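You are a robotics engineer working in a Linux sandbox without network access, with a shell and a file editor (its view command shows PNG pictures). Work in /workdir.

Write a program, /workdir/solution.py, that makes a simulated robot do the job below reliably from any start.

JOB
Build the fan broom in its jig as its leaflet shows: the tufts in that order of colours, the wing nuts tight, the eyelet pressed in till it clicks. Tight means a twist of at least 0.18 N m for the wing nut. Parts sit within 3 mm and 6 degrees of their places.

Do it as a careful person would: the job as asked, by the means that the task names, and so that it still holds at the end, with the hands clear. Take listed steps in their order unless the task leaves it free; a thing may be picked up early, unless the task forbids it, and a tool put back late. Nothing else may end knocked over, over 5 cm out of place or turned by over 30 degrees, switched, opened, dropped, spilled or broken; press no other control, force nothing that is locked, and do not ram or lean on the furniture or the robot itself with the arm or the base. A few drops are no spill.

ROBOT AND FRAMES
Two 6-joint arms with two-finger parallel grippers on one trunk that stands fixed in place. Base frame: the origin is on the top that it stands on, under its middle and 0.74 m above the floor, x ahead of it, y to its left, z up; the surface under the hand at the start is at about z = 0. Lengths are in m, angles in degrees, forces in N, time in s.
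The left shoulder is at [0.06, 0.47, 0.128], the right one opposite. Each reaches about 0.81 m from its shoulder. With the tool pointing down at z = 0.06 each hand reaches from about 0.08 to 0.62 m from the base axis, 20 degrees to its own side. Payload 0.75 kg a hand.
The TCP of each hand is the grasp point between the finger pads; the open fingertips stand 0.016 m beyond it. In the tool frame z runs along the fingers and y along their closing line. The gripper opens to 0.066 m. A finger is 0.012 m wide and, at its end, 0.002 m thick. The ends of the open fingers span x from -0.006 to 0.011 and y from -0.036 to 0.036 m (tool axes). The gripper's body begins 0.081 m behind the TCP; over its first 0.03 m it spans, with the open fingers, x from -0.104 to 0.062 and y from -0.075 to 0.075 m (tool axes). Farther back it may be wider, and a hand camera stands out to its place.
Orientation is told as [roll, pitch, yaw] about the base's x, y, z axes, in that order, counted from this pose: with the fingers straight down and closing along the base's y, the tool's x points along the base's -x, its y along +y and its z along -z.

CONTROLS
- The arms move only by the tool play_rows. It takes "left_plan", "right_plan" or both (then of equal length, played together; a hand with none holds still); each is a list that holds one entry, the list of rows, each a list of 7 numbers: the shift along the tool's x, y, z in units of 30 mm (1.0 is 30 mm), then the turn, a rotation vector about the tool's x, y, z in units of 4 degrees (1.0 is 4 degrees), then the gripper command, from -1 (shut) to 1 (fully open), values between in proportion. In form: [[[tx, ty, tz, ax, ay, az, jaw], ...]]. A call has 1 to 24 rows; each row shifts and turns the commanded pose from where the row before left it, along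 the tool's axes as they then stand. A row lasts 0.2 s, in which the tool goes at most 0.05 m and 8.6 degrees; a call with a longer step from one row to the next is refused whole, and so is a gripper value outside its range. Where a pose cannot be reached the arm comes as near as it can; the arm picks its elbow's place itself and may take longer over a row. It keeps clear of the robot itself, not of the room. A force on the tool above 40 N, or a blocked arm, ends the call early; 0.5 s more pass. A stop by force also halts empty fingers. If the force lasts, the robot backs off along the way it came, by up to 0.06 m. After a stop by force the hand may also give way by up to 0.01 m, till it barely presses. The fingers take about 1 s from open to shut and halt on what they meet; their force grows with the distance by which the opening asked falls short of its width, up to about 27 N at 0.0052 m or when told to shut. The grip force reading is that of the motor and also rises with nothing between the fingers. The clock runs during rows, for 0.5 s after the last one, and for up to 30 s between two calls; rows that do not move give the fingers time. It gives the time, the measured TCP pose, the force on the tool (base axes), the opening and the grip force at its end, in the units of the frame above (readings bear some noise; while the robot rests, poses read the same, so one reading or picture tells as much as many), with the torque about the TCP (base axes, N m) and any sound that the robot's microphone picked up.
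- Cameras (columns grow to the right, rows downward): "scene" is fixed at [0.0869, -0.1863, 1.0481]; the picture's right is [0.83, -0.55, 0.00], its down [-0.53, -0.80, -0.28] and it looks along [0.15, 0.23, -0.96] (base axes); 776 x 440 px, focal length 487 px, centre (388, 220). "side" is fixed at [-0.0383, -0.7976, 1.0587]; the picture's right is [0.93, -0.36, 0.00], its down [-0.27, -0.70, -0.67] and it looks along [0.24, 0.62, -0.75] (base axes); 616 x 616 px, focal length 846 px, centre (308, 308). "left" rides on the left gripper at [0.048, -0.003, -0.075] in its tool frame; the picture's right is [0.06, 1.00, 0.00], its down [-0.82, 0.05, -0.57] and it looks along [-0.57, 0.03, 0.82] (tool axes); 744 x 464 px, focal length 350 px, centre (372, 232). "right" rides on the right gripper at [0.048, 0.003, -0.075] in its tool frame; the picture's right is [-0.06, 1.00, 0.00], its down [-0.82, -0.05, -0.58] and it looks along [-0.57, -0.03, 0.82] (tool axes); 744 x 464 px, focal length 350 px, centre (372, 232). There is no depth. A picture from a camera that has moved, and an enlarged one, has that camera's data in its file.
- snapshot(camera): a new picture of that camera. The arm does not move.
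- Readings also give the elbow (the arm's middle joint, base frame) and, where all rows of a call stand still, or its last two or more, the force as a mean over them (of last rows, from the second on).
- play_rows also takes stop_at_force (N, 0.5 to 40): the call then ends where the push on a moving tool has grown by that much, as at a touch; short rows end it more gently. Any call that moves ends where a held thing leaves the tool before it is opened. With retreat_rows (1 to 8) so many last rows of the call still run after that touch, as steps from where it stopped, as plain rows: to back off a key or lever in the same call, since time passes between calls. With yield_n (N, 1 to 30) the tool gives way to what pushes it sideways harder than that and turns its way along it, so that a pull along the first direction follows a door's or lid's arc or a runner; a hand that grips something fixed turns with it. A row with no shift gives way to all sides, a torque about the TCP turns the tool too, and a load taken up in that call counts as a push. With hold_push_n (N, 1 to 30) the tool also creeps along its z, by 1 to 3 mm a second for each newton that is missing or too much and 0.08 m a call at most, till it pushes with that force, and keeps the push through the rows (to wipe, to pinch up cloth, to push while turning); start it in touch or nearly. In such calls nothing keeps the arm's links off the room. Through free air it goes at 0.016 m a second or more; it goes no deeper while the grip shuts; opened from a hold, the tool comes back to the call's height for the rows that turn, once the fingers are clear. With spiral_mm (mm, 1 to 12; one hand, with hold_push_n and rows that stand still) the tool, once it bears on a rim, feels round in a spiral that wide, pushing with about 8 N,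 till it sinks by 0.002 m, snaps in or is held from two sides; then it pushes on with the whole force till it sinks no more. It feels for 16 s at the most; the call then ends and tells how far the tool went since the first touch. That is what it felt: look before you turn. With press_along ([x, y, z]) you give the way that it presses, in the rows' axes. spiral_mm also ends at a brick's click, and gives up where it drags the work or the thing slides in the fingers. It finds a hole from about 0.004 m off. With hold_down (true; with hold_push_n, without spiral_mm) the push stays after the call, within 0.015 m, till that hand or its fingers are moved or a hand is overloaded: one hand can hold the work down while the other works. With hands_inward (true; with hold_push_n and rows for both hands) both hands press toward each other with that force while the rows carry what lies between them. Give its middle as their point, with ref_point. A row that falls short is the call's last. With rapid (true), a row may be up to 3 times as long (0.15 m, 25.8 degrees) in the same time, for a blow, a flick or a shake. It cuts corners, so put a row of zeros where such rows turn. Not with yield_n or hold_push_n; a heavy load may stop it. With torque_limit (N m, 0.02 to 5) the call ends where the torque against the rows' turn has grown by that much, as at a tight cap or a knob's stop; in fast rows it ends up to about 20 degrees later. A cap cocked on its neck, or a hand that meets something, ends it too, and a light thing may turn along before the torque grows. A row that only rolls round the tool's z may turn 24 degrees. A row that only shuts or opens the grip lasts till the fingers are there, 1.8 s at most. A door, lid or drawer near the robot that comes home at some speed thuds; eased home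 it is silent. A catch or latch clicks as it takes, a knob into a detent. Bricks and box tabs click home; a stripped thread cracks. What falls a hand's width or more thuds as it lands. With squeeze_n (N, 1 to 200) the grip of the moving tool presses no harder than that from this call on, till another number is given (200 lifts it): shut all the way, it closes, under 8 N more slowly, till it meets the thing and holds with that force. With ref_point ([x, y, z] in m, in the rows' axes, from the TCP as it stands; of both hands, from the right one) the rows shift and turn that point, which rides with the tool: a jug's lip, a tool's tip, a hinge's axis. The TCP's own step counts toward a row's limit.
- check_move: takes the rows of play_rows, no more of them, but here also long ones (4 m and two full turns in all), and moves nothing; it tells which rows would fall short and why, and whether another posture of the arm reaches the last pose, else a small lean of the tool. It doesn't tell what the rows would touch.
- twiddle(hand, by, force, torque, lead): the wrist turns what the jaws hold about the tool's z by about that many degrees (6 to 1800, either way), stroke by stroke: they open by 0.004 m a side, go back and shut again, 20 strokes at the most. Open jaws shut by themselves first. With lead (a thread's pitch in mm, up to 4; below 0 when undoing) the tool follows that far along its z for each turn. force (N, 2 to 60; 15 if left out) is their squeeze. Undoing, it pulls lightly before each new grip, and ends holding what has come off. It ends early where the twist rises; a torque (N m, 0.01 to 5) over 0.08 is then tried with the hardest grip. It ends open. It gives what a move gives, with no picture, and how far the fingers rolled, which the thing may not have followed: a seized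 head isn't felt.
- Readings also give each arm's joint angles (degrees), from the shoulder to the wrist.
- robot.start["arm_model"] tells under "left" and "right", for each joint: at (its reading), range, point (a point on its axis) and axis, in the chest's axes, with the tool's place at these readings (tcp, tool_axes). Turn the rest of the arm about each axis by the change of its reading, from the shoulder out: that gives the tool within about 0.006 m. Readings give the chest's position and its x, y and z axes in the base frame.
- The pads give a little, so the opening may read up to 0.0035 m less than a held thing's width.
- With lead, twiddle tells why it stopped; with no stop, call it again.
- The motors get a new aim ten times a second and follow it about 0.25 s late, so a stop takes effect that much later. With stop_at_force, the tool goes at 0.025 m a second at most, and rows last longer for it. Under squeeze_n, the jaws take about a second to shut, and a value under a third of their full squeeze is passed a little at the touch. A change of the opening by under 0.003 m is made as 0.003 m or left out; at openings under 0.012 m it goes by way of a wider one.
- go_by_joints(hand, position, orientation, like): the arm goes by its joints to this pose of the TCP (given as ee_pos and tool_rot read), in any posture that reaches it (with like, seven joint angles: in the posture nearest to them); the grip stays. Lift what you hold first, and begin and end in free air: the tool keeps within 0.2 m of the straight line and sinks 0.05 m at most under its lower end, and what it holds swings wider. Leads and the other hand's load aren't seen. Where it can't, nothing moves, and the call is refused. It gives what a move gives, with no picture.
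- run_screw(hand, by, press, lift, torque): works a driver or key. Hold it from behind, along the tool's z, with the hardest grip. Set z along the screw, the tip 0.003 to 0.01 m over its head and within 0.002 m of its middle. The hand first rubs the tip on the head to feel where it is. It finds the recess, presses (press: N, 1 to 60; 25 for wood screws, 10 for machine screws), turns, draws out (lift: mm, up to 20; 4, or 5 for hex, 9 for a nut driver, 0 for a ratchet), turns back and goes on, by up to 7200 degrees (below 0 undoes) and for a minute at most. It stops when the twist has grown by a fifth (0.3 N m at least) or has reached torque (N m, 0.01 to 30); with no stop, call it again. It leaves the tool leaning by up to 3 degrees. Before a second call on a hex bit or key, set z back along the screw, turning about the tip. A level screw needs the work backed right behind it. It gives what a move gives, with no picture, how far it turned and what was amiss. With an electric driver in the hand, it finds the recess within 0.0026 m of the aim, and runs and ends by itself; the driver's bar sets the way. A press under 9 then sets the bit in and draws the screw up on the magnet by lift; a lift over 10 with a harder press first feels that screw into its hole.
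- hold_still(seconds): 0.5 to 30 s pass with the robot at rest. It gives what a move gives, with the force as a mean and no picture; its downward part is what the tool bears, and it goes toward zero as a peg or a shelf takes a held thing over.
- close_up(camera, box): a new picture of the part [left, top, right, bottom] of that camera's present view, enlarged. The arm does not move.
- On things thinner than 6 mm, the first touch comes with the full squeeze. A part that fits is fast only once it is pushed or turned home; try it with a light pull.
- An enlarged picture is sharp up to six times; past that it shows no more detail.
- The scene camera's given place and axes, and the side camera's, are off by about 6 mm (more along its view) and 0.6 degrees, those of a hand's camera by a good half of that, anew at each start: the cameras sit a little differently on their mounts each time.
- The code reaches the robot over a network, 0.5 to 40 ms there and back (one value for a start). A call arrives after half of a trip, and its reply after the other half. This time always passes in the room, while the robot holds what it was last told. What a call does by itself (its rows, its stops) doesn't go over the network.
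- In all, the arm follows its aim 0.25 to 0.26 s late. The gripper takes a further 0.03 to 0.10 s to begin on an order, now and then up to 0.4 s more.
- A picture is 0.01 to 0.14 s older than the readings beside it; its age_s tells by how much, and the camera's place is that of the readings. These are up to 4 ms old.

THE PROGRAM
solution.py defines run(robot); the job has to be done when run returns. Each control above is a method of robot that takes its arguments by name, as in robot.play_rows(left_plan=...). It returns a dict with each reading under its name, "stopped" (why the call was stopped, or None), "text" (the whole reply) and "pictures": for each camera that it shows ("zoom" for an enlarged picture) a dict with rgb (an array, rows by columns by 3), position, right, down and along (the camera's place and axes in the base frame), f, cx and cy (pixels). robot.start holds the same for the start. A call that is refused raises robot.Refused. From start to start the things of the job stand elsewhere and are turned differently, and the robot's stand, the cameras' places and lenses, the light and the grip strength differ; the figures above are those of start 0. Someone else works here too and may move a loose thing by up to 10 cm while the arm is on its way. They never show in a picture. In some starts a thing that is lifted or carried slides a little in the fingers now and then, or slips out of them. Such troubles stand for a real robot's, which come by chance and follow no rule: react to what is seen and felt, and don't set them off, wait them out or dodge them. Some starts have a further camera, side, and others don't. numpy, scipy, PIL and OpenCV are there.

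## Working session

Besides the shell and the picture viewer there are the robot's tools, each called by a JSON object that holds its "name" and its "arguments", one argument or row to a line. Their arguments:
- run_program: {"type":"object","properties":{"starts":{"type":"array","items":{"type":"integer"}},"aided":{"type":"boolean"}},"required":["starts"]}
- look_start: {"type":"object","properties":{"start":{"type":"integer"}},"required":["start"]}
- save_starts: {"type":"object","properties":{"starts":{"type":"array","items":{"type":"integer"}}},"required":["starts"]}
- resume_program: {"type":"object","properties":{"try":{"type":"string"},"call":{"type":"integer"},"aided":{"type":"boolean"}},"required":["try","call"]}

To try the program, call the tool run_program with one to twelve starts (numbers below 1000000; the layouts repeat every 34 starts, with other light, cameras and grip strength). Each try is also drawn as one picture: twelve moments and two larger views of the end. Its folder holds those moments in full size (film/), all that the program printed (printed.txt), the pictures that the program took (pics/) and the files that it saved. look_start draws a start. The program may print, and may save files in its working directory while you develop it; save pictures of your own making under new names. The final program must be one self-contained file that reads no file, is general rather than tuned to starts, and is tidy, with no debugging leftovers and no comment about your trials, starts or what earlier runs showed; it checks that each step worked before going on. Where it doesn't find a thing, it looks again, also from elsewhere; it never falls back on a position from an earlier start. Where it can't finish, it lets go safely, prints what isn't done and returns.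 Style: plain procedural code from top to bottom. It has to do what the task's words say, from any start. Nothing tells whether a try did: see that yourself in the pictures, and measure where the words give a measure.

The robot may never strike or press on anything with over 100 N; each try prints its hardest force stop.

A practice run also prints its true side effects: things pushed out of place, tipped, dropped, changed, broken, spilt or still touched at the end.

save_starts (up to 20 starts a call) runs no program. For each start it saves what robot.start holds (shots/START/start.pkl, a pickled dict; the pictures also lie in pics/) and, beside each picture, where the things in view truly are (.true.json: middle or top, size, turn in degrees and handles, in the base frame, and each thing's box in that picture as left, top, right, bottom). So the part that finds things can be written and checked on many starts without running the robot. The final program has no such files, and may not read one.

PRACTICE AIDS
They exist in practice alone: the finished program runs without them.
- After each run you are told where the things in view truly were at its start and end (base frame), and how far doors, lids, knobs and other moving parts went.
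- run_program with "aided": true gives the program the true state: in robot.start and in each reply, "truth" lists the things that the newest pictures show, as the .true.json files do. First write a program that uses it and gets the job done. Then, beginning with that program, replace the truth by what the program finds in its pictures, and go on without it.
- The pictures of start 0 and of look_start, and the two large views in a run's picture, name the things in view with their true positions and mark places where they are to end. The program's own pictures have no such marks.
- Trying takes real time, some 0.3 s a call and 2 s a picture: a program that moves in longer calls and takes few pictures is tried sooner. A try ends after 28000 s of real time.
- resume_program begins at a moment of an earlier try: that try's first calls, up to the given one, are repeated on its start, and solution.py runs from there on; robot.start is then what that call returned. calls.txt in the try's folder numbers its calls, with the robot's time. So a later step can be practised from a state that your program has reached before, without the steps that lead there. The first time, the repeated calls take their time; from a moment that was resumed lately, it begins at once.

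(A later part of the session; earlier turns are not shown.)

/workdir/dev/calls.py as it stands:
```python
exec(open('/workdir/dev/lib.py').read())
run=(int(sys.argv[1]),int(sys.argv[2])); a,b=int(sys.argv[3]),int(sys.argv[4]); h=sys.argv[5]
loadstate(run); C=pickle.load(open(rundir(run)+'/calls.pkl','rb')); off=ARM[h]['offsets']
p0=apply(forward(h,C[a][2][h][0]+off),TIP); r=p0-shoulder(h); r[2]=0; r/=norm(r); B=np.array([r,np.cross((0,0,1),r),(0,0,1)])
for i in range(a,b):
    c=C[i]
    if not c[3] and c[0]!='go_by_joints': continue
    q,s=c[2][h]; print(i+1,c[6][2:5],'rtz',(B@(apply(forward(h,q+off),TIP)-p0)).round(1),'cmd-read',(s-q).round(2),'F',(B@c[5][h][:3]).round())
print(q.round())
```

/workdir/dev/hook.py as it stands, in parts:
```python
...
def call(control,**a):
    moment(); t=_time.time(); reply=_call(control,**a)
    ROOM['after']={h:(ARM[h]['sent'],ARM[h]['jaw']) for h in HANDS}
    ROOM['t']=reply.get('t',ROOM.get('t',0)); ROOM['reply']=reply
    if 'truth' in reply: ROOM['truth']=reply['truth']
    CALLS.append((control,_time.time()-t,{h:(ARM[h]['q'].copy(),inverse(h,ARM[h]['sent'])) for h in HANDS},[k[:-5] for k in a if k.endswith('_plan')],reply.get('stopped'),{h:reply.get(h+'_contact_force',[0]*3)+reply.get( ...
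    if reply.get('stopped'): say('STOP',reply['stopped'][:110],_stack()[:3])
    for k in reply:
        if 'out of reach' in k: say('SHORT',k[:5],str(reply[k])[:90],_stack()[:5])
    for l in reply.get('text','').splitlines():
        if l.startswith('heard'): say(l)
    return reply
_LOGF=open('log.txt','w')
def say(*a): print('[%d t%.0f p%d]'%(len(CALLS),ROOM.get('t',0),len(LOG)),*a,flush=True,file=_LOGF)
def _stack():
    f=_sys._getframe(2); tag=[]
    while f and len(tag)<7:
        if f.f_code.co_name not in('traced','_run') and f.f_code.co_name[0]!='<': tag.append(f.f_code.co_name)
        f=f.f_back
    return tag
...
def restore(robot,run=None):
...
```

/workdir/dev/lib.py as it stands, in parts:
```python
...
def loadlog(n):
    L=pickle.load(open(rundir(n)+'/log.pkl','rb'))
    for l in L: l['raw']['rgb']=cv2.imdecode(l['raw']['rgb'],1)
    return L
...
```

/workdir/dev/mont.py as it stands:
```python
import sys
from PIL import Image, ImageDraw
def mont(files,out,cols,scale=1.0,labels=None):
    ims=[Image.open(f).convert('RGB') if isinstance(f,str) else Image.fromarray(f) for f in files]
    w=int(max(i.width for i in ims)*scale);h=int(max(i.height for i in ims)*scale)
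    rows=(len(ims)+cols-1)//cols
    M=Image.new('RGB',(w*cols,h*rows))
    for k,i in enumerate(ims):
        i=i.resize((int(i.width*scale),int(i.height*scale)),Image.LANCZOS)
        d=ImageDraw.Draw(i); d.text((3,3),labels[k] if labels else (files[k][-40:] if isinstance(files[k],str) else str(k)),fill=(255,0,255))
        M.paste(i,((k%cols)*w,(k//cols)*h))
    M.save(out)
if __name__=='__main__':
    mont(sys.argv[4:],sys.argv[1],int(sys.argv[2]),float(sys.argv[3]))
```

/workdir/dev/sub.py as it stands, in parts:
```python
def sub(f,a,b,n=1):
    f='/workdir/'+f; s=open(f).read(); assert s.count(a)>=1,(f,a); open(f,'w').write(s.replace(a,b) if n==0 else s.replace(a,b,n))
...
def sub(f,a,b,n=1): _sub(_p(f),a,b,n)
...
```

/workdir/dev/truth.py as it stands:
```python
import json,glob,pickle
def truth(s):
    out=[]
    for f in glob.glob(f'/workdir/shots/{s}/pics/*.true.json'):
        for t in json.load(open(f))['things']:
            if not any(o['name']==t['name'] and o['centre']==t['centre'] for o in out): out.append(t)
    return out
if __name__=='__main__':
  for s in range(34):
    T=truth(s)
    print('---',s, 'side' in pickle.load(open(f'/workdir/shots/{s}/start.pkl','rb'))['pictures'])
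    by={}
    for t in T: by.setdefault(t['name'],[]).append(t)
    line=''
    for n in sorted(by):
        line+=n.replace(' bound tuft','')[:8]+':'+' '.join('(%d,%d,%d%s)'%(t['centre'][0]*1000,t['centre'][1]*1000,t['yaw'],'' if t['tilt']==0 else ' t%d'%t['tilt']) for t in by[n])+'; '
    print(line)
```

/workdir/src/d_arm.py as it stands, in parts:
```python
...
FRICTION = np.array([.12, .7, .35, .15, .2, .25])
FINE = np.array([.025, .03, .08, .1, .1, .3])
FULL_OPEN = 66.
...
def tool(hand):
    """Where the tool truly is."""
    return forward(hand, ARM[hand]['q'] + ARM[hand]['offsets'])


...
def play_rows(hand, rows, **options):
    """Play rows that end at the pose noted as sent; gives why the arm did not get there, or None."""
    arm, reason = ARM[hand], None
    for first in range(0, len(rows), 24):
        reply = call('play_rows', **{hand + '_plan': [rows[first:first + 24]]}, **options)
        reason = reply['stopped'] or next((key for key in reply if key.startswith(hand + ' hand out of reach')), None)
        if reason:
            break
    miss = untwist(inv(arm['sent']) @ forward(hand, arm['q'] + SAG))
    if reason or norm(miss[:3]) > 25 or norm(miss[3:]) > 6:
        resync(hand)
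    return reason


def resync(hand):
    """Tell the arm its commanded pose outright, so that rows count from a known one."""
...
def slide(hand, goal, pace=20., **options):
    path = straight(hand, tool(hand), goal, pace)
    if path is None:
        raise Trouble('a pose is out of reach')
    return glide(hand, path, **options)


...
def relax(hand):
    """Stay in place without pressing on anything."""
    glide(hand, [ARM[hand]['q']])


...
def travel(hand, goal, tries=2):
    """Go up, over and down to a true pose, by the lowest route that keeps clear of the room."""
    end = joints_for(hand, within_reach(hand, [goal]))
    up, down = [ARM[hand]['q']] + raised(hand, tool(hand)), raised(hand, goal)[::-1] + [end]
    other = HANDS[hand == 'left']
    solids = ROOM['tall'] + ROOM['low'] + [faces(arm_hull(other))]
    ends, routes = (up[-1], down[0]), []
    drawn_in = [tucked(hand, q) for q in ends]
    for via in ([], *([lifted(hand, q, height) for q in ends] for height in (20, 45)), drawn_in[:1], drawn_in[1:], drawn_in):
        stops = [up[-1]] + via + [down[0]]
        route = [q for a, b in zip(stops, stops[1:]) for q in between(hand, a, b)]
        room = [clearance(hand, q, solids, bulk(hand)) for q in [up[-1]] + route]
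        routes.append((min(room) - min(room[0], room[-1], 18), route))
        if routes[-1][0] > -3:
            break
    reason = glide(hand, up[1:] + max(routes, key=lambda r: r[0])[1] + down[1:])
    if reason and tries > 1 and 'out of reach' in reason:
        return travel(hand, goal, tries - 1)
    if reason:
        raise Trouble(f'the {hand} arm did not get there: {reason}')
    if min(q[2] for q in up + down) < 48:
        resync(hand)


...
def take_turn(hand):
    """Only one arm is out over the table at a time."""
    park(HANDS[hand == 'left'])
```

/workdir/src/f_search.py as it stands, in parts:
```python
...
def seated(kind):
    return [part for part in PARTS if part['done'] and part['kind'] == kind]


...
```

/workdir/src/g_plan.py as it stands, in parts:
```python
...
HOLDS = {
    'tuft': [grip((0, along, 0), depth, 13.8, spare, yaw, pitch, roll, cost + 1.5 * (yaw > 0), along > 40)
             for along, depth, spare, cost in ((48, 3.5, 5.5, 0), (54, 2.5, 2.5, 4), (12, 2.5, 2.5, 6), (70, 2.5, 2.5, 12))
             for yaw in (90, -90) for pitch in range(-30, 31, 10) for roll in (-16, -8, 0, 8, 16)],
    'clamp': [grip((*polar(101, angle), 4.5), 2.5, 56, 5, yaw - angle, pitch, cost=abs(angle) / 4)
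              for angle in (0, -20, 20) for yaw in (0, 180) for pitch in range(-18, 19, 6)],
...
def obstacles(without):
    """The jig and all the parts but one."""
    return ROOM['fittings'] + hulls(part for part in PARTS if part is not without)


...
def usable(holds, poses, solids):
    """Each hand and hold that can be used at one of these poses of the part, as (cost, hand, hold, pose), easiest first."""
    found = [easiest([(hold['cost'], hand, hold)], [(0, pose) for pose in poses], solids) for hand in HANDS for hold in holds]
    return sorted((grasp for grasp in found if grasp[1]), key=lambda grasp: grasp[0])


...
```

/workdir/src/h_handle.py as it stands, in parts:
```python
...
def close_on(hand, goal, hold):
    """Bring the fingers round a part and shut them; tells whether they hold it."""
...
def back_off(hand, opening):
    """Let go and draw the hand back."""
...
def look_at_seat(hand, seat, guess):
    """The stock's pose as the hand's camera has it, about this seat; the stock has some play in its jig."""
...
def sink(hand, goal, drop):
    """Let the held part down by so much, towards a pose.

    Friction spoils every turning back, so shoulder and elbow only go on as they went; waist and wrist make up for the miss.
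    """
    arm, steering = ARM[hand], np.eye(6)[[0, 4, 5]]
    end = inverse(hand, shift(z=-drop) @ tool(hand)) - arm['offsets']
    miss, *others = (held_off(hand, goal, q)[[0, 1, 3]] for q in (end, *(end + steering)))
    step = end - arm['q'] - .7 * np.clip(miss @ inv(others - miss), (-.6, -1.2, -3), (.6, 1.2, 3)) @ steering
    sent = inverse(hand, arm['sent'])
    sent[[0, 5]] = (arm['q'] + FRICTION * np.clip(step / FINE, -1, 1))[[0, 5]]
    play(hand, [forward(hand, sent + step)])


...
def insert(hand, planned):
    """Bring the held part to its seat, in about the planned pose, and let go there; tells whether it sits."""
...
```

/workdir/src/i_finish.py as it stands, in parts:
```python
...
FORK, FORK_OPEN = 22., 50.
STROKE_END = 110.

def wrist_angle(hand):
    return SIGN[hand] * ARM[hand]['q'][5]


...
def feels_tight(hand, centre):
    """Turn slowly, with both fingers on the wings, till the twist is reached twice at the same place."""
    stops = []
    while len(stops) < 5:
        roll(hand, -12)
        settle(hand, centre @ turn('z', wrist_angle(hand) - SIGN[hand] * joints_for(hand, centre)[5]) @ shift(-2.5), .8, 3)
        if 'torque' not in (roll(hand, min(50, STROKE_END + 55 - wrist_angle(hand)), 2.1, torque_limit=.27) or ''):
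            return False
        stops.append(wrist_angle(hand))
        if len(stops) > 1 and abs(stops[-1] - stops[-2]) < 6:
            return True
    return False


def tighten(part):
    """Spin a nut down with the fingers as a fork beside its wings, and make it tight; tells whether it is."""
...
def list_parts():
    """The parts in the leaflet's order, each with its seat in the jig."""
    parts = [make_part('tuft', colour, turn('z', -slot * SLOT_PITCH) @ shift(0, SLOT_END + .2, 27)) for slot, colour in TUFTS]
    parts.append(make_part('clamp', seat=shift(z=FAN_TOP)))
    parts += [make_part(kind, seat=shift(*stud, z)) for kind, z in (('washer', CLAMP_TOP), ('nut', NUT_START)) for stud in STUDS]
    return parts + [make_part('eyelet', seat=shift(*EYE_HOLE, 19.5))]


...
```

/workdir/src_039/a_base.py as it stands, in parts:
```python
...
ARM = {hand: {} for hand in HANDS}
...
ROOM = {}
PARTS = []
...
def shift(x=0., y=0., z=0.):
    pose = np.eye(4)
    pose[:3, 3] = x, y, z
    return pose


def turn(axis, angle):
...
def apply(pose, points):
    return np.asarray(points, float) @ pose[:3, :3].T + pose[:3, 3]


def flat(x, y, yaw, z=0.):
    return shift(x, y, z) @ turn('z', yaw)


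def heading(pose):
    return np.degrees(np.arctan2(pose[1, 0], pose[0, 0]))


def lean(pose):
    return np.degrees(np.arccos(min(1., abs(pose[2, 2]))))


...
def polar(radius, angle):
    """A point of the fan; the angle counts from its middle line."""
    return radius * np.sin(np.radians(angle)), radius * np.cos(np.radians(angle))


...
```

```bash
cd /workdir; grep -H "check_tufts" runs/044_start{1,2,8,11,14,32}/log.txt | cut -c10-200; cat > dev/creep.py <<'EOF'
exec(open('/workdir/dev/lib.py').read())
# radial offset of each seated tuft (truth), in the stock's frame, whenever it changes
run=int(sys.argv[1])
for st in map(int,sys.argv[2:]):
    L=loadlog((run,st)); S=None; last={}; print('== start',st)
    for i,e in enumerate(L):
        T=e['truth'] or []
        for t in T:
            if 'stock' in t['name']: S=t
        if S is None: continue
        O=flat(*(np.array(S['centre'][:2])*1000),S['yaw']+90)@shift(0,-15); O=flat(*O[:2,3],0)
        ch=[]
        for t in T:
            if 'tuft' in t['name']:
                c=apply(inv(O),np.array(t['centre'])*1000); r=norm(c[:2]); a=np.degrees(np.arctan2(c[0],c[1])); k=round(a/12)
                if abs(c[2]-27)<2 and abs(r-177.8)<15 and abs(a-12*k)<3:
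                    if k not in last or abs(last[k]-r)>1.4: ch.append((k,round(r-177.8,1))); last[k]=r
        if ch: print(i+1,e['stack'][1:5],ch)
EOF
python3 dev/creep.py 44 21 2 8 11 32 1
```

```text
start1/log.txt:[953 t395 p104] check_tufts [-0.7, -0.2, -0.2, -0.7, -0.7, -0.7, 0.8] 
start1/log.txt:[1003 t443 p118] check_tufts [-0.7, -0.7, -0.7, -0.7, -0.7, -0.7, inf, 0.3] 
start1/log.txt:[1044 t478 p132] check_tufts [-1.2, -0.7, -1.2, -1.2, -0.7, -0.7, inf, 2.3] 
start1/log.txt:[1085 t511 p146] check_tufts [-0.7, -0.7, -0.7, -0.7, -0.7, -0.7, inf, -1.7] 
start1/log.txt:[1129 t552 p160] check_tufts [-1.2, -0.7, -0.7, -1.2, -0.2, -0.7, inf, -0.2] 
start1/log.txt:[1346 t767 p181] check_tufts [-2.2, -1.7, -1.7, -2.2, -1.2, -2.2, 0.3] 
start2/log.txt:[533 t413 p101] check_tufts [0.3, -0.2, 0.3, -0.2, inf, 0.3, inf, 0.3, 2.3] 
start2/log.txt:[593 t472 p117] check_tufts [-0.7, -0.7, -0.2, -0.7, -1.2, -0.2, inf, inf, 0.8]  cpu 2.8
start2/log.txt:[643 t519 p133] check_tufts [-0.7, -1.2, -0.7, -1.2, -1.2, -0.7, inf, inf, 0.8]  cpu 2.6
start2/log.txt:[691 t572 p149] check_tufts [0.3, -0.2, 0.3, -0.7, 0.3, -0.7, inf, inf, 0.8]  cpu 3.0
start2/log.txt:[740 t621 p165] check_tufts [-1.2, -1.7, -1.2, -1.7, -2.2, -0.7, inf, inf, 0.3]  cpu 2.9
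start2/log.txt:[976 t960 p191] check_tufts [-0.2, 0.3, -0.2, -0.2, -0.7, 0.3, inf, inf, 2.8]  cpu 2.8
start2/log.txt:[1192 t1288 p221] check_tufts [-0.2, -0.2, -0.2, 0.3, -0.2, 0.8, inf, inf, 2.8]  cpu 3.0
start2/log.txt:[1379 t1540 p246] check_tufts [-0.2, -0.2, -0.7, 0.3, -0.7, 0.8, inf, inf, 2.8]  cpu 2.8
start2/log.txt:[1445 t1610 p263] check_tufts [-0.2, -0.2, -0.2, 0.3, -0.7, 0.8, inf, inf, 2.8]  cpu 3.4
start8/log.txt:[595 t443 p107] check_tufts [0.3, -0.2, 0.8, -0.2, 0.3, -0.2, inf, 0.3] 
start8/log.txt:[656 t485 p121] check_tufts [-0.7, -0.7, -0.7, -0.7, -1.2, -0.7, inf, 0.3] 
start8/log.txt:[701 t528 p135] check_tufts [-0.7, -0.7, -0.7, -1.2, -0.7, -0.7, inf, -0.2] 
start8/log.txt:[763 t580 p154] check_tufts [-0.2, -0.7, -0.7, -0.7, -1.2, -0.7, inf, 0.3] 
start8/log.txt:[805 t616 p168] check_tufts [-0.7, -1.2, -1.2, -1.2, -1.2, -1.2, inf, -0.2] 
start8/log.txt:[962 t833 p191] check_tufts [0.3, -0.7, 0.3, -0.7, 0.3, -0.2, inf, 1.3] 
start8/log.txt:[1312 t1195 p218] check_tufts [-0.2, -0.7, 0.3, -0.7, -0.2, -0.7, inf, 1.3] 
start8/log.txt:[1540 t1405 p241] check_tufts [-1.2, -1.7, -0.7, -1.7, -1.2, -1.2, inf, 1.3] 
start8/log.txt:[1602 t1462 p256] check_tufts [-0.7, -1.2, -0.7, -1.2, -0.7, -1.2, inf, 1.3] 
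start11/log.txt:[439 t476 p100] check_tufts [-0.2, -0.2, -0.2, -0.2, -0.2, 0.3, inf, -0.7] 
start11/log.txt:[489 t524 p114] check_tufts [-1.2, -0.7, -0.7, -1.2, -0.7, -0.7, inf, -0.2] 
start11/log.txt:[531 t564 p128] check_tufts [-0.7, -0.7, -0.2, -0.7, -0.2, -0.2, inf, -0.2] 
start11/log.txt:[575 t611 p142] check_tufts [-1.2, -0.7, -0.7, -1.2, -0.7, -0.7, inf, -0.2] 
start11/log.txt:[618 t652 p156] check_tufts [-1.2, -0.7, -0.2, -1.2, -0.7, -0.7, inf, -0.2] 
start11/log.txt:[771 t868 p179] check_tufts [1.3, 0.3, 1.3, -0.7, 1.8, -0.2, inf, 1.3] 
start11/log.txt:[916 t1047 p197] check_tufts [1.3, 0.3, 1.3, -0.7, 1.8, -0.2, inf, 1.3] 
start11/log.txt:[1109 t1269 p220] check_tufts [-0.7, -1.2, -0.7, -1.7, -0.7, -1.2, inf, 1.3] 
start11/log.txt:[1166 t1321 p235] check_tufts [0.8, 0.3, 0.8, -0.7, 1.3, -0.2, inf, 1.3] 
start14/log.txt:[656 t367 p95] check_tufts [-1.2, -0.7, -0.2, -0.7, inf, -0.2, inf, 1.3, -0.7] 
start14/log.txt:[707 t418 p109] check_tufts [-0.7, -0.2, 0.3, -0.2, 1.3, -0.2, inf, -0.7] 
start14/log.txt:[749 t457 p123] check_tufts [-0.7, -0.7, -0.2, -0.2, 1.3, -0.2, inf, -0.7] 
start14/log.txt:[793 t498 p137] check_tufts [-0.7, -0.7, 0.3, -0.2, 1.3, -0.2, inf, -1.7] 
start14/log.txt:[843 t540 p151] check_tufts [-0.7, -0.7, 0.3, -0.7, 1.3, -0.2, inf, 0.3] 
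start32/log.txt:[482 t361 p93] check_tufts [-0.2, 0.3, 0.3, 0.3, inf, 0.8, inf, -0.7, -0.2] 
start32/log.txt:[529 t406 p107] check_tufts [-0.7, -0.2, -0.7, -0.2, -1.2, -0.2, inf, -0.7] 
start32/log.txt:[571 t444 p121] check_tufts [-0.7, -0.2, -0.2, -0.2, -0.7, -0.2, inf, -0.7] 
start32/log.txt:[611 t480 p135] check_tufts [-0.7, -0.2, -0.2, -0.2, -0.7, -0.2, inf, -0.7] 
start32/log.txt:[653 t517 p149] check_tufts [-0.7, -0.7, -0.2, -0.2, -1.2, -0.2, inf, -0.7] 
start32/log.txt:[812 t735 p172] check_tufts [1.8, 1.8, 2.8, 1.3, 0.3, 0.3, inf, 0.8] 
== start 21
35 ['look_at_seat', 'check_seat', 'insert', 'bring'] [(0, np.float64(0.2))]
44 ['look_at_seat', 'check_seat', 'insert', 'bring'] [(-1, np.float64(-0.1))]
53 ['look_at_seat', 'check_seat', 'insert', 'bring'] [(1, np.float64(-0.2))]
62 ['look_at_seat', 'check_seat', 'insert', 'bring'] [(-2, np.float64(-0.5))]
71 ['look_at_seat', 'check_seat', 'insert', 'bring'] [(2, np.float64(-0.1))]
80 ['look_at_seat', 'check_seat', 'insert', 'bring'] [(-3, np.float64(-0.9))]
89 ['look_at_seat', 'check_seat', 'insert', 'bring'] [(3, np.float64(0.4))]
145 ['take_close', 'close_look', 'look_in_hand', 'look_in_hand'] [(-3, np.float64(0.6))]
178 ['take_close', 'close_look', 'look_in_hand', 'look_in_hand'] [(3, np.float64(3.4))]
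183 ['look_at_seat', 'look_at_nut', 'tighten', 'fit_in'] [(3, np.float64(7.8)), (2, np.float64(2.6)), (1, np.float64(2.2)), (0, np.float64(2.2)), (-1, np.float64(1.8))]
== start 2
30 ['look_at_seat', 'check_seat', 'insert', 'bring'] [(0, np.float64(0.2))]
39 ['look_at_seat', 'check_seat', 'insert', 'bring'] [(-1, np.float64(0.7))]
48 ['look_at_seat', 'check_seat', 'insert', 'bring'] [(1, np.float64(0.3))]
57 ['look_at_seat', 'check_seat', 'insert', 'bring'] [(-2, np.float64(0.4))]
66 ['look_at_seat', 'check_seat', 'insert', 'bring'] [(2, np.float64(-0.6))]
84 ['look_at_seat', 'check_seat', 'insert', 'bring'] [(2, np.float64(0.8)), (-3, np.float64(0.6))]
96 ['look_at_seat', 'check_seat', 'insert', 'bring'] [(3, np.float64(1.8))]
184 ['look_at_seat', 'look_at_nut', 'tighten', 'fit_in'] [(3, np.float64(4.2))]
== start 8
30 ['look_at_seat', 'check_seat', 'insert', 'bring'] [(0, np.float64(0.2))]
39 ['look_at_seat', 'check_seat', 'insert', 'bring'] [(-1, np.float64(-0.1))]
48 ['look_at_seat', 'check_seat', 'insert', 'bring'] [(1, np.float64(-0.9))]
57 ['look_at_seat', 'check_seat', 'insert', 'bring'] [(-2, np.float64(-0.5))]
66 ['look_at_seat', 'check_seat', 'insert', 'bring'] [(2, np.float64(-0.6))]
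75 ['look_at_seat', 'check_seat', 'insert', 'bring'] [(-3, np.float64(0.4))]
84 ['look_at_seat', 'check_seat', 'insert', 'bring'] [(3, np.float64(4.4))]
102 ['look_at_seat', 'check_seat', 'insert', 'bring'] [(3, np.float64(0.4))]
186 ['look_at_seat', 'look_at_nut', 'tighten', 'fit_in'] [(2, np.float64(0.8)), (1, np.float64(1.5)), (3, np.float64(2.8))]
236 ['look_at_seat', 'look_at_nut', 'tighten', 'fit_in'] [(1, np.float64(-0.1))]
== start 11
41 ['look_at_seat', 'check_seat', 'insert', 'bring'] [(0, np.float64(0.2))]
50 ['look_at_seat', 'check_seat', 'insert', 'bring'] [(-1, np.float64(0.1))]
59 ['look_at_seat', 'check_seat', 'insert', 'bring'] [(1, np.float64(1.1))]
68 ['look_at_seat', 'check_seat', 'insert', 'bring'] [(-2, np.float64(-0.0))]
77 ['look_at_seat', 'check_seat', 'insert', 'bring'] [(2, np.float64(-0.5))]
86 ['look_at_seat', 'check_seat', 'insert', 'bring'] [(-3, np.float64(0.4))]
95 ['look_at_seat', 'check_seat', 'insert', 'bring'] [(3, np.float64(0.1))]
174 ['look_at_seat', 'look_at_nut', 'tighten', 'fit_in'] [(0, np.float64(2.2)), (2, np.float64(3.1)), (3, np.float64(2.8))]
192 ['look_at_seat', 'look_at_nut', 'tighten', 'fit_in'] [(-1, np.float64(1.6))]
228 ['take_close', 'close_look', 'look_in_hand', 'look_in_hand'] [(2, np.float64(1.6))]
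== start 32
34 ['look_at_seat', 'check_seat', 'insert', 'bring'] [(0, np.float64(-0.8))]
43 ['look_at_seat', 'check_seat', 'insert', 'bring'] [(-1, np.float64(0.1))]
52 ['look_at_seat', 'check_seat', 'insert', 'bring'] [(1, np.float64(-0.1))]
61 ['look_at_seat', 'check_seat', 'insert', 'bring'] [(-2, np.float64(-0.1))]
70 ['look_at_seat', 'check_seat', 'insert', 'bring'] [(2, np.float64(-0.5))]
79 ['look_at_seat', 'check_seat', 'insert', 'bring'] [(-3, np.float64(0.0))]
88 ['look_at_seat', 'check_seat', 'insert', 'bring'] [(3, np.float64(-0.2))]
167 ['look_at_seat', 'look_at_nut', 'tighten', 'fit_in'] [(3, np.float64(2.0)), (1, np.float64(2.7)), (0, np.float64(2.2)), (-1, np.float64(1.6))]
198 ['take_close', 'close_look', 'look_in_hand', 'look_in_hand'] [(-2, np.float64(1.3))]
== start 1
34 ['look_at_seat', 'check_seat', 'insert', 'bring'] [(0, np.float64(-0.8))]
43 ['look_at_seat', 'check_seat', 'insert', 'bring'] [(-1, np.float64(-0.9))]
52 ['look_at_seat', 'check_seat', 'insert', 'bring'] [(1, np.float64(-0.2))]
74 ['look_at_seat', 'check_seat', 'insert', 'bring'] [(-2, np.float64(-0.9))]
83 ['look_at_seat', 'check_seat', 'insert', 'bring'] [(2, np.float64(-0.5))]
92 ['look_at_seat', 'check_seat', 'insert', 'bring'] [(-3, np.float64(0.4))]
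96 ['take_close', 'close_look', 'look_in_hand', 'look_in_hand'] [(-7, np.float64(14.4))]
101 ['look_at_seat', 'check_seat', 'insert', 'bring'] [(3, np.float64(1.2))]
```

```bash
cd /workdir; dev/py <<'EOF'
L=loadlog((44,21))
for i,e in enumerate(L):
    if not 158<i<186: continue
    r=[(t['name'][:5],np.round(np.array(t['centre'])*1000).astype(int).tolist(),t['yaw'],t['tilt']) for t in e['truth'] or [] if ('green' in t['name'] and t['centre'][0]>.385) or 'stock' in t['name'] or 'clamp' in t['name']]
    print(i+1,e['call'],e['stack'][1:5],r)
print([t for t in L[182]['truth'] if 'green' in t['name']][0])
EOF
cd dev; python3 calls.py 44 21 880 900 right | cut -c1-200; tail -30 ../runs/044_start21/printed.txt; ls ../runs/044_start21
```

```text
160 832 ['look_at_seat', 'check_seat', 'insert', 'bring'] [('green', [489, 4, 27], -126.0, 0), ('clamp', [384, -54, 39], -90.0, 0), ('broom', [385, -125, 33], -90.0, 0)]
161 833 ['take_close', 'close_look', 'check_seat', 'insert'] [('green', [489, 4, 27], -126.0, 0), ('clamp', [384, -54, 39], -90.0, 0), ('broom', [385, -125, 33], -90.0, 0)]
162 836 ['look_at_seat', 'check_tufts', 'build', 'run'] [('green', [489, 4, 27], -126.0, 0), ('clamp', [384, -54, 39], -90.0, 0), ('broom', [385, -125, 33], -90.0, 0)]
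163 837 ['take_close', 'check_tufts', 'build', 'run'] [('green', [489, 4, 27], -126.0, 0), ('clamp', [384, -54, 39], -90.0, 0), ('broom', [385, -125, 33], -90.0, 0)]
164 840 ['look_at_seat', 'check_tufts', 'build', 'run'] [('green', [489, 4, 27], -126.0, 0), ('clamp', [384, -54, 39], -90.0, 0), ('broom', [385, -125, 33], -90.0, 0)]
165 841 ['take_close', 'check_tufts', 'build', 'run'] [('green', [489, 4, 27], -126.0, 0), ('clamp', [384, -54, 39], -90.0, 0), ('broom', [385, -125, 33], -90.0, 0)]
166 844 ['take_close', 'close_look', 'find_again', 'pick'] [('green', [489, 4, 27], -126.0, 0), ('clamp', [384, -54, 39], -90.0, 0), ('broom', [385, -125, 33], -90.0, 0)]
167 848 ['take_close', 'close_look', 'pick', 'bring'] [('green', [489, 4, 27], -126.0, 0), ('clamp', [384, -54, 39], -90.0, 0), ('broom', [385, -125, 33], -90.0, 0)]
168 857 ['take_close', 'close_look', 'look_in_hand', 'look_in_hand'] [('green', [489, 4, 27], -126.0, 0), ('clamp', [384, -54, 39], -90.0, 0), ('broom', [385, -125, 33], -90.0, 0)]
169 859 ['take_close', 'close_look', 'look_in_hand', 'look_in_hand'] [('green', [489, 4, 27], -126.0, 0), ('clamp', [384, -54, 39], -90.0, 0)]
170 865 ['take_close', 'close_look', 'find_again', 'put_down'] [('green', [489, 4, 27], -126.0, 0), ('clamp', [384, -54, 39], -90.0, 0)]
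171 867 ['take_close', 'close_look', 'find_again', 'pick'] [('green', [489, 4, 27], -126.0, 0), ('clamp', [384, -54, 39], -90.0, 0)]
172 869 ['take_close', 'close_look', 'pick', 'bring'] [('green', [489, 4, 27], -126.0, 0), ('clamp', [384, -54, 39], -90.0, 0)]
173 878 ['take_close', 'close_look', 'look_in_hand', 'look_in_hand'] [('green', [489, 4, 27], -126.0, 0), ('clamp', [384, -54, 39], -90.0, 0)]
174 881 ['take_close', 'close_look', 'look_in_hand', 'look_in_hand'] [('green', [489, 4, 27], -126.0, 0), ('clamp', [384, -54, 39], -90.0, 0), ('broom', [385, -125, 33], -90.0, 0)]
175 882 ['look_at_seat', 'look_past', 'try_seat', 'insert'] [('green', [489, 4, 27], -126.0, 0), ('clamp', [384, -54, 39], -90.0, 0), ('broom', [385, -125, 33], -90.0, 0)]
176 883 ['take_close', 'find_mark', 'look_past', 'try_seat'] [('green', [489, 4, 27], -126.0, 0), ('clamp', [384, -54, 39], -90.0, 0), ('broom', [385, -125, 33], -90.0, 0)]
177 888 ['take_close', 'close_look', 'look_in_hand', 'look_in_hand'] [('green', [489, 4, 27], -126.0, 0), ('clamp', [384, -54, 39], -90.0, 0), ('broom', [385, -125, 33], -90.0, 0)]
178 894 ['take_close', 'close_look', 'look_in_hand', 'look_in_hand'] [('green', [491, 7, 27], -126.0, 0), ('clamp', [385, -53, 39], -90.0, 0), ('broom', [385, -125, 33], -90.0, 0)]
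179 898 ['look_at_seat', 'check_seat', 'insert', 'bring'] [('green', [491, 7, 27], -126.0, 0), ('clamp', [385, -53, 39], -90.0, 0), ('broom', [385, -125, 33], -90.0, 0)]
180 899 ['take_close', 'close_look', 'check_seat', 'insert'] [('green', [491, 7, 27], -126.0, 0), ('clamp', [385, -53, 39], -90.0, 0), ('broom', [385, -125, 33], -90.0, 0)]
181 902 ['look_at_seat', 'look_at_nut', 'tighten', 'fit_in'] [('green', [491, 7, 27], -126.0, 0), ('clamp', [385, -53, 39], -90.0, 0), ('broom', [385, -125, 33], -90.0, 0)]
182 903 ['take_close', 'close_look', 'look_at_nut', 'tighten'] [('green', [491, 7, 27], -126.0, 0), ('clamp', [385, -53, 39], -90.0, 0), ('broom', [385, -125, 33], -90.0, 0)]
183 992 ['look_at_seat', 'look_at_nut', 'tighten', 'fit_in'] [('green', [494, 11, 27], -125.0, 1), ('clamp', [386, -51, 39], -91.0, 0), ('broom', [385, -124, 33], -91.0, 0)]
184 993 ['take_close', 'close_look', 'look_at_nut', 'tighten'] [('green', [494, 11, 27], -125.0, 1), ('clamp', [386, -51, 39], -91.0, 0), ('broom', [385, -124, 33], -91.0, 0)]
185 996 ['look_at_seat', 'check_tufts', 'build', 'run'] [('green', [494, 11, 27], -125.0, 1), ('clamp', [386, -51, 39], -91.0, 0), ('broom', [385, -124, 33], -91.0, 0)]
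186 997 ['take_close', 'check_tufts', 'build', 'run'] [('green', [494, 11, 27], -125.0, 1), ('clamp', [386, -51, 39], -91.0, 0), ('broom', [385, -124, 33], -91.0, 0)]
{'name': 'green bound tuft', 'centre': [0.494, 0.011, 0.027], 'size': [0.167, 0.036, 0.014], 'yaw': -125.0, 'tilt': 1, 'foot_top_z': [0.02, 0.034]}
884 ['glide', 'slide', 'try_seat'] rtz [-24.7  -1.4   0.1] cmd-read [-0.19 -2.36  0.15  0.15 -0.37 -0.13] F [20.  1.  1.]
885 ['glide', 'slide', 'try_seat'] rtz [-25.1  -1.8  -4.7] cmd-read [ 0.04 -0.5   0.24  0.   -0.74  0.02] F [-1.  1.  2.]
886 ['sink', 'lower', 'try_seat'] rtz [-24.3  -1.8  -7.7] cmd-read [ 0.01 -0.73  0.56  0.01 -0.82 -0.1 ] F [-0.  1.  3.]
887 ['sink', 'lower', 'try_seat'] rtz [-25.6  -1.8 -12.5] cmd-read [-0.01 -0.64 -0.02  0.02 -0.37 -0.12] F [4. 1. 3.]
889 ['sink', 'lower', 'try_seat'] rtz [-25.3  -1.8 -14.3] cmd-read [-0.   -0.6   0.03  0.02 -0.46 -0.2 ] F [3. 0. 4.]
890 ['sink', 'lower', 'try_seat'] rtz [-24.7  -1.8 -15.6] cmd-read [ 0.01 -0.62  0.29  0.02 -0.63 -0.21] F [0. 1. 3.]
891 ['sink', 'lower', 'try_seat'] rtz [-24.4  -2.  -17.2] cmd-read [ 0.03 -0.58  0.37  0.02 -0.58 -0.21] F [ 1. -0.  6.]
892 ['sink', 'lower', 'try_seat'] rtz [-24.5  -2.1 -20.2] cmd-read [ 0.04 -0.56  0.24  0.14 -0.33 -0.3 ] F [ 5. -0.  2.]
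893 ['sink', 'lower', 'try_seat'] rtz [-24.5  -2.1 -20.5] cmd-read [ 0.1  -0.43  0.21  0.14 -0.22 -0.26] F [10. -1. 10.]
895 ['jaws', 'back_off', 'insert'] rtz [-25.6  -1.8 -22.5] cmd-read [ 0.08 -0.49 -0.02  0.13 -0.22 -0.17] F [ 2. -1.  4.]
896 ['glide', 'back_off', 'insert'] rtz [-31.9  -1.2  18.7] cmd-read [-0.14 -2.43 -0.17 -0.01 -0.2  -0.06] F [ 6. -0. -4.]
897 ['jaws', 'back_off', 'insert'] rtz [-31.6  -2.1  22. ] cmd-read [-0.13 -2.05 -0.26  0.19 -0.09 -0.1 ] F [18.  1.  2.]
900 ['glide', 'travel', 'tighten'] rtz [-30.8  -0.8  15.3] cmd-read [-0.03 -0.83 -0.62  0.07  0.09 -0.05] F [ 9. -0.  3.]
[46. 46. 43. -2. 86. -0.]
capped
calls.pkl
calls.txt
film
film.png
log.pkl
log.txt
moments.pkl
pics
printed.txt
solution.py
state.pkl
```

```bash
cd /workdir; cat dev/sub.py; cat exp/n1.py; ls exp; tail -5 dev/build.py; cat dev/build.py | head -30; sed -n 876,884p runs/044_start21/calls.txt
```

```text
def sub(f,a,b,n=1):
    f='/workdir/'+f; s=open(f).read(); assert s.count(a)>=1,(f,a); open(f,'w').write(s.replace(a,b) if n==0 else s.replace(a,b,n))
def redef(f,name,text):
    import re
    f='/workdir/'+f; s=open(f).read(); m=re.search(r'^def %s\(.*?(?=^\S|\Z)'%name,s,re.S|re.M); assert m,name
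    body=m.group(0); tail=body[len(body.rstrip('\n')):]
    open(f,'w').write(s[:m.start()]+(text.strip('\n')+tail if text.strip() else '')+s[m.end():])
_sub,_redef=sub,redef
def _p(f): return f if '/' in f else 'src/%s.py'%f
def sub(f,a,b,n=1): _sub(_p(f),a,b,n)
def redef(f,name,text): _redef(_p(f),name,text)

def build():
    search(PARTS)
    for part in PARTS:
        if part['kind']=='nut':
            for k in range(5):
                try:
                    recover()
                    if bring(part,aside=True) and lean(part['pose'])<10: break
                except Trouble as t: pass
            say('NUT',where(part),_tt(dict(part,seat=inv(ROOM['jig'])@part['pose'])) if part['pose'] is not None else None)
    part=PARTS[8]
    for k,pitch in enumerate((None,16,-16,24,8)):
        keep=HOLDS['washer']
        if pitch is not None: HOLDS['washer']=[h for h in keep if not h['touches'] or abs(lean(h['pose'])-abs(pitch))<1 and np.sign(h['pose'][2,0])==np.sign(pitch)]
        try:
            recover(); bring(part,aside=True)
        except Trouble as t: pass
        HOLDS['washer']=keep
    return 'exp'
c1.py
c2.py
c3.py
cal.py
common.py
data.py
e1.py
e2.py
ident.py
m1.py
n1.py
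n2.py
n3.py
n4.py
n5.py
r1.py
r2.py
s1.py
z1.py
    except Cap: print('capped')
    finally: dump()
'''
open('/workdir/solution.py','w').write(src.rstrip('\n')+'\n')
compile(src,'solution.py','exec'); print('built',src.count('\n'),'lines')
import sys,glob
# usage: build.py final | build.py dev | build.py EXPFILE
src=''.join(open(f).read() for f in sorted(glob.glob('/workdir/src/[a-z]_*.py')))
a=sys.argv[1]
if a!='final':
    src+=open('/workdir/dev/hook.py').read()
    if a!='dev': src+=open(a).read()
    src+='''
_run=run
def run(robot):
    try: _run(robot)
    except Cap: print('capped')
    finally: dump()
'''
open('/workdir/solution.py','w').write(src.rstrip('\n')+'\n')
compile(src,'solution.py','exec'); print('built',src.count('\n'),'lines')
876 630.9 s play_rows
877 632.0 s play_rows
878 632.0 s close_up
879 636.0 s play_rows
880 636.7 s go_by_joints
881 636.8 s close_up
882 636.9 s snapshot
883 637.2 s close_up
884 638.6 s play_rows
```

```bash
cd /workdir; cp -r src src_044; cat > /tmp/e1.py <<'EOF'
import sys; sys.path.insert(0,'/workdir/dev')
from sub import sub, redef
sub('d_arm','''    if min(q[2] for q in up + down) < 48:
        resync(hand)
''','''    resync(hand)
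''')
sub('h_handle','''    sent[[0, 5]] = (arm['q'] + FRICTION * np.clip(step / FINE, -1, 1))[[0, 5]]
''','''    lead = np.clip((sent - arm['q']) * np.sign(step), FRICTION, 3 * FRICTION) * np.clip(step / FINE, -1, 1)
    sent[[0, 5]] = (arm['q'] + lead)[[0, 5]]
''')
sub('i_finish','STROKE_END = 110.','STROKE_END, WRIST_END = 100., 168.')
sub('i_finish',"min(50, STROKE_END + 55 - wrist_angle(hand)), 2.1,","min(72, WRIST_END - wrist_angle(hand)), 3,")
sub('dev/hook.py',"""    if 'truth' in reply: ROOM['truth']=reply['truth']
""","""    if 'truth' in reply: ROOM['truth']=reply['truth']; watch(reply['truth'])
""")
sub('dev/hook.py',"""_LOGF=open""","""_W={}
def watch(T):
    if not seated('clamp'): return
    ch=[]
    for t in T:
        c=np.array(t['centre'])*1000; k=None
        if 'tuft' in t['name']:
            d=apply(inv(ROOM['jig']),c); k=round(np.degrees(np.arctan2(d[0],d[1]))/12)
        elif 'stock' in t['name'] or 'clamp' in t['name']: k=t['name'][:5]
        if k is None: continue
        if k not in _W: _W[k]=[c,c]
        if norm(c-_W[k][1])>(1.2 if isinstance(k,int) else .9):
            _W[k][1]=c; d=c-_W[k][0]; ch.append((k,d[:2].round().astype(int).tolist(),*(['r%.1f'%(d[:2]@polar(1,12*k))] if isinstance(k,int) else [t['yaw']]),*(['tilt%d'%t['tilt']] if t['tilt'] else [])))
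    if ch: say('WATCH',ch,_stack()[1:4])
_LOGF=open""")
EOF
python3 /tmp/e1.py; cat > exp/t1.py <<'EOF'

def push_in(part, off):
    holds = [hold for hold in HOLDS['tuft'] if hold['seats']]
    _, hand, hold, _ = usable(holds, [ROOM['jig'] @ part['seat']], obstacles(part))[0]
    say('push',hand,hold['pinch'],lean(part['pose']@hold['pose']))
    take_turn(hand); ARM[hand]['jaw']=FULL_OPEN
    travel(hand, part['pose'] @ shift(y=off) @ hold['pose'] @ shift(z=-45))
    seat = look_at_seat(hand, part['seat'], ROOM['jig']) @ part['seat']
    say('closed',close_on(hand, seat @ shift(y=off) @ hold['pose'], hold),ARM[hand]['width'])
    start=tool(hand); way=-seat[:3,1]
    for d in range(2,int(off)+12,2):
        slide(hand, shift(*way*d) @ start, 2)
        call('snapshot',camera='scene')
        say('pushed',d,((tool(hand)-start)[:3,3]@way).round(1),(np.array(ROOM['reply'][hand+'_contact_force'])@way).round(1))
    relax(hand)
    back_off(hand, hold['opening'])
    call('snapshot',camera='scene')

_roll=roll
def roll(hand,angle,step=24.,**k):
    o=_roll(hand,angle,step,**k)
    if angle>0: call('snapshot',camera='scene')
    return o
_sink=sink
def sink(*a):
    _sink(*a); call('snapshot',camera='scene')

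def run(robot):
    PARTS[:]=list_parts(); restore(robot,44)
    call('snapshot',camera='scene')
    part=ARM['right']['part']
    insert('right',ROOM['jig']@part['seat']@shift(z=-1)@turn('z',heading(tool('right')@ARM['right']['held'])))
    tighten(part)
    push_in(PARTS[6],6)
    push_in(PARTS[4],2)
EOF
python3 dev/build.py exp/t1.py
```

```text
built 2172 lines
```

{"name": "resume_program", "arguments": {
  "try": "044_start21",
  "call": 880,
  "aided": true
}}

```text
start 21: the program crashed; ended at 907 s after 200 calls; force stops 0; side effects: br tuft0 is still touched; picture: runs/045_start21/film.png
truly, at the start (base frame, m): green bound tuft middle [0.387, 0.137, 0.007], turned 178.0 degrees; red bound tuft middle [0.474, 0.281, 0.007], turned -90.0 degrees; yellow bound tuft middle [0.17, 0.279, 0.007], turned -69.0 degrees; blue bound tuft middle [0.153, 0.017, 0.007], turned -75.0 degrees; yellow bound tuft middle [0.562, 0.259, 0.007], turned -85.0 degrees; red bound tuft middle [0.296, 0.259, 0.007], turned -87.0 degrees; green bound tuft middle [0.382, 0.298, 0.007], turned -86.0 degrees; clamp bar middle [0.302, -0.417, 0.005], turned 128.0 degrees; washer middle [0.51, -0.205, 0.013], turned -90.0 degrees; washer middle [0.51, -0.26, 0.013], turned -90.0 degrees; washer middle [0.51, -0.315, 0.013], turned -90.0 degrees; wing nut middle [0.468, -0.325, 0.007], turned 72.0 degrees; wing nut middle [0.544, -0.109, 0.007], turned 10.0 degrees; wing nut middle [0.229, -0.268, 0.007], turned -35.0 degrees; hanging eyelet middle [0.241, -0.117, 0.011], turned 97.0 degrees; broom stock middle [0.385, -0.125, 0.033], turned -90.0 degrees
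truly, at the end (base frame, m): green bound tuft middle [0.489, 0.009, 0.027], turned -125.0 degrees; red bound tuft middle [0.458, 0.025, 0.027], turned -115.0 degrees; yellow bound tuft middle [0.422, 0.037, 0.027], turned -103.0 degrees; blue bound tuft middle [0.384, 0.041, 0.027], turned -90.0 degrees; yellow bound tuft middle [0.347, 0.036, 0.027], turned -79.0 degrees; red bound tuft middle [0.313, 0.025, 0.027], turned -67.0 degrees; green bound tuft middle [0.28, 0.006, 0.027], turned -55.0 degrees; clamp bar middle [0.384, -0.052, 0.039], turned -90.0 degrees; washer middle [0.466, -0.062, 0.044], turned 53.0 degrees; washer middle [0.384, -0.055, 0.044], turned -137.0 degrees; washer middle [0.301, -0.063, 0.044], turned -53.0 degrees; wing nut middle [0.467, -0.063, 0.055], turned -45.0 degrees; wing nut middle [0.544, -0.109, 0.007], turned 10.0 degrees; wing nut middle [0.229, -0.268, 0.007], turned -35.0 degrees; hanging eyelet middle [0.241, -0.117, 0.011], turned 97.0 degrees; broom stock middle [0.385, -0.124, 0.033], turned -90.0 degrees
Traceback (most recent call last):
  File "solution.py", line 2170, in run
    try: _run(robot)
         ~~~~^^^^^^^
  File "solution.py", line 2165, in run
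    push_in(PARTS[6],6)
    ~~~~~~~^^^^^^^^^^^^
  File "solution.py", line 2145, in push_in
    say('pushed',d,((tool(hand)-start)[:3,3]@way).round(1),(np.array(ROOM['reply'][hand+'_contact_force'])@way).round(1))
                                                                     ~~~~~~~~~~~~~^^^^^^^^^^^^^^^^^^^^^^^
KeyError: 'right_contact_force'
```

```bash
cd /workdir; grep -v "sink\|held" runs/045_start21/log.txt | cut -c1-220
```

```text
[883 t637 p0] restored from /workdir/runs/044_start21/moments.pkl
[888 t640 p2] look_at_seat ['0.97', '0.96', '0.97'] [ 0.4 -1.2  1.1] [ 0.8  0.4  0.1 -0.4  0.7 -0.4]
[889 t640 p3] find_mark [-0. -0.]
[895 t644 p3] lower [-0.3 -0.  -2.4] [0.2 1.2 0.1]
[910 t650 p4] lower [ 0.7 -0.5  1.5] [ 0.1  0.9 -0. ]
[911 t650 p5] try_seat True (-0.2, 0)
[915 t654 p6] look_at_seat ['0.89', '0.88', '0.89'] [ 0.6  0.3 -0.6] [ 0.5  0.1  0.1 -0.3  0.8 -0.4]
[916 t654 p7]   fit find_in_seat nut 0.89 192 [-0.4 -0.7  1.3 -0.  -0.1 -1.1]
[916 t654 p7] check_seat True [-0.8 -0.2  1.3 -0.1 -0.1 -1.1] [([468, -64, 61], -136.0, 0, [0.051, 0.071])]
[919 t656 p8] look_at_seat ['0.91', '0.91', '0.91'] [ 1.  -0.3  1. ] [ 0.3 -0.1  0.  -0.1  0.8 -0.4]
[920 t656 p9] look_at_nut foot 51.6 yaw 44 [([468, -64, 61], -136.0, 0, [0.051, 0.071])]
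[925 t664 p9] WATCH [('broom', [0, 0], -90.0)] ['play_rows', 'roll', 'roll']
[926 t664 p9] roll 99 {'torque_limit': 0.1} at 99.6 w 22.3 [-2.0, -1.7, -0.8]
[931 t672 p9] WATCH [('broom', [1, 1], -90.0)] ['play_rows', 'roll', 'roll']
[932 t672 p9] roll 200 {'torque_limit': 0.1} at 99.7 w 22.1 [1.4, 1.7, -3.9]
[937 t680 p9] WATCH [(3, [1, 3], 'r3.0'), (2, [1, 1], 'r1.3'), (1, [0, 2], 'r2.0'), ('clamp', [1, 2], -90.0)] ['play_rows', 'roll', 'roll']
[938 t680 p9] roll 200 {'torque_limit': 0.1} at 99.3 w 22.0 [4.2, 4.9, 0.6]
[944 t688 p9] roll 200 {'torque_limit': 0.1} at 99.0 w 22.0 [-1.1, -2.5, -1.6]
[949 t696 p9] WATCH [(0, [0, 2], 'r2.0'), (-3, [1, 1], 'r0.2'), ('broom', [0, 1], -90.0)] ['play_rows', 'roll', 'roll']
[950 t696 p9] roll 200 {'torque_limit': 0.1} at 99.4 w 22.0 [2.9, 2.3, -1.1]
[955 t703 p9] WATCH [('broom', [1, 1], -90.0)] ['play_rows', 'roll', 'roll']
[956 t703 p9] roll 200 {'torque_limit': 0.1} at 99.2 w 21.8 [0.9, 0.4, 0.2]
[961 t711 p9] WATCH [(2, [0, 2], 'r1.8')] ['play_rows', 'roll', 'roll']
[962 t711 p9] roll 200 {'torque_limit': 0.1} at 99.5 w 22.0 [8.1, 5.2, 3.0]
[967 t719 p9] WATCH [(-1, [-1, 2], 'r2.2')] ['play_rows', 'roll', 'roll']
[968 t719 p9] roll 200 {'torque_limit': 0.1} at 99.2 w 21.8 [-6.3, -6.8, -3.1]
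[973 t726 p9] WATCH [(-3, [0, 0], 'r0.0')] ['play_rows', 'roll', 'roll']
[974 t726 p9] roll 200 {'torque_limit': 0.1} at 99.5 w 21.8 [-9.0, -9.9, -4.2]
[979 t739 p9] WATCH [(3, [1, 5], 'r4.6', 'tilt1'), (0, [-1, 2], 'r2.0', 'tilt1'), (-2, [0, 2], 'r1.8', 'tilt2'), (-3, [1, 2], 'r1.0', 'tilt2'), ('clamp', [1, 3], -90.0, 'tilt1'), ('broom', [0, 2], -90.0, 'tilt2')] ['play
[980 t739 p9] roll 200 {'torque_limit': 0.1} at 99.6 w 21.0 [3.5, 3.3, 5.5]
[981 t740 p9] WATCH [(-2, [0, 1], 'r0.9'), (-3, [0, 0], 'r0.0'), ('clamp', [1, 2], -90.0), ('broom', [1, 1], -90.0)] ['play_rows', 'roll', 'roll']
[982 t741 p9] WATCH [('broom', [0, 1], -90.0)] ['play_rows', 'play', 'jaws']
[984 t744 p9] WATCH [(3, [1, 3], 'r3.0'), ('clamp', [0, 1], -90.0), ('broom', [0, 0], -90.0)] ['play_rows', 'play', 'jaws']
[985 t749 p9] WATCH [(3, [0, 4], 'r3.2'), (1, [-1, 3], 'r2.7'), ('clamp', [0, 2], -90.0), ('broom', [0, 1], -90.0)] ['play_rows', 'roll', 'roll']
[986 t749 p9] roll 200 {'torque_limit': 0.1} at 99.6 w 22.2 [2.6, 0.6, 2.4]
[988 t751 p9] WATCH [('broom', [-1, 1], -90.0)] ['play_rows', 'play', 'jaws']
[991 t760 p9] WATCH [(0, [-1, 3], 'r3.0'), ('clamp', [0, 3], -90.0), ('broom', [0, 2], -90.0)] ['play_rows', 'roll', 'roll']
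[992 t760 p9] roll 200 {'torque_limit': 0.1} at 99.5 w 22.3 [5.7, 5.0, 1.6]
[997 t771 p9] WATCH [(-3, [-1, 1], 'r1.4'), ('clamp', [0, 2], -90.0), ('broom', [0, 1], -90.0)] ['play_rows', 'roll', 'roll']
[998 t771 p9] roll 200 {'torque_limit': 0.1} at 99.5 w 22.0 [-5.2, -4.9, -1.8]
[1003 t783 p9] WATCH [('clamp', [0, 3], -90.0), ('broom', [0, 2], -90.0)] ['play_rows', 'roll', 'roll']
[1004 t783 p9] roll 200 {'torque_limit': 0.1} at 99.4 w 22.4 [-4.6, -6.4, -0.5]
[1009 t793 p9] WATCH [(2, [-1, 3], 'r2.3')] ['play_rows', 'roll', 'roll']
[1010 t793 p9] roll 200 {'torque_limit': 0.1} at 99.8 w 22.0 [-8.4, -9.3, -1.6]
[1016 t803 p9] roll 200 {'torque_limit': 0.1} at 99.5 w 22.0 [-6.9, -7.6, -2.7]
[1021 t815 p9] WATCH [(3, [0, 6], 'r4.9'), (-2, [-1, 2], 'r2.2')] ['play_rows', 'roll', 'roll']
[1022 t815 p9] roll 200 {'torque_limit': 0.1} at 99.7 w 22.0 [2.6, 2.4, 1.1]
[1028 t825 p9] roll 200 {'torque_limit': 0.1} at 99.3 w 22.6 [2.7, 1.1, 1.6]
[1033 t836 p9] WATCH [(1, [-2, 4], 'r3.5'), ('clamp', [-1, 3], -89.0)] ['play_rows', 'roll', 'roll']
[1034 t836 p9] roll 200 {'torque_limit': 0.1} at 99.2 w 22.2 [1.0, 0.3, 0.7]
[1040 t846 p9] roll 200 {'torque_limit': 0.1} at 99.8 w 22.2 [3.5, 2.1, 2.0]
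[1046 t856 p9] roll 200 {'torque_limit': 0.1} at 99.8 w 22.0 [6.9, 8.1, 3.1]
[1052 t866 p9] roll 200 {'torque_limit': 0.1} at 99.6 w 22.0 [-5.0, -5.5, -1.6]
[1057 t876 p9] WATCH [('clamp', [0, 3], -89.0)] ['play_rows', 'roll', 'roll']
[1058 t876 p9] roll 200 {'torque_limit': 0.1} at 99.7 w 22.0 [0.7, 2.1, 0.9]
[1064 t887 p9] roll 200 {'torque_limit': 0.1} at 99.8 w 22.0 [-1.3, -1.5, -0.7]
[1072 t894 p10] look_at_seat ['0.85', '0.84', '0.84'] [0.1 2.2 1.2] [-0.2 -1.6 -0.6 -0.9  1.  -0.4]
[1073 t894 p11] look_at_nut foot 45.9 yaw 135 [([467, -62, 55], -45.0, 0, [0.045, 0.065])]
[1073 t894 p11] tighten False cpu 4.7
[1073 t894 p11] push right [ 3.7  0.  11.7] 9.632465830196656
[1076 t900 p12] look_at_seat ['0.92', '0.92', '0.92'] [0.3 1.7 1. ] [-0.2 -1.8 -0.6 -0.9  1.  -0.3]
[1080 t906 p12] WATCH [('clamp', [0, 2], -90.0), ('broom', [0, 1], -90.0)] ['play_rows', 'play', 'jaws']
[1081 t906 p12] closed True 13.0
[1083 t907 p12] real 945 s, in calls 483 s
```

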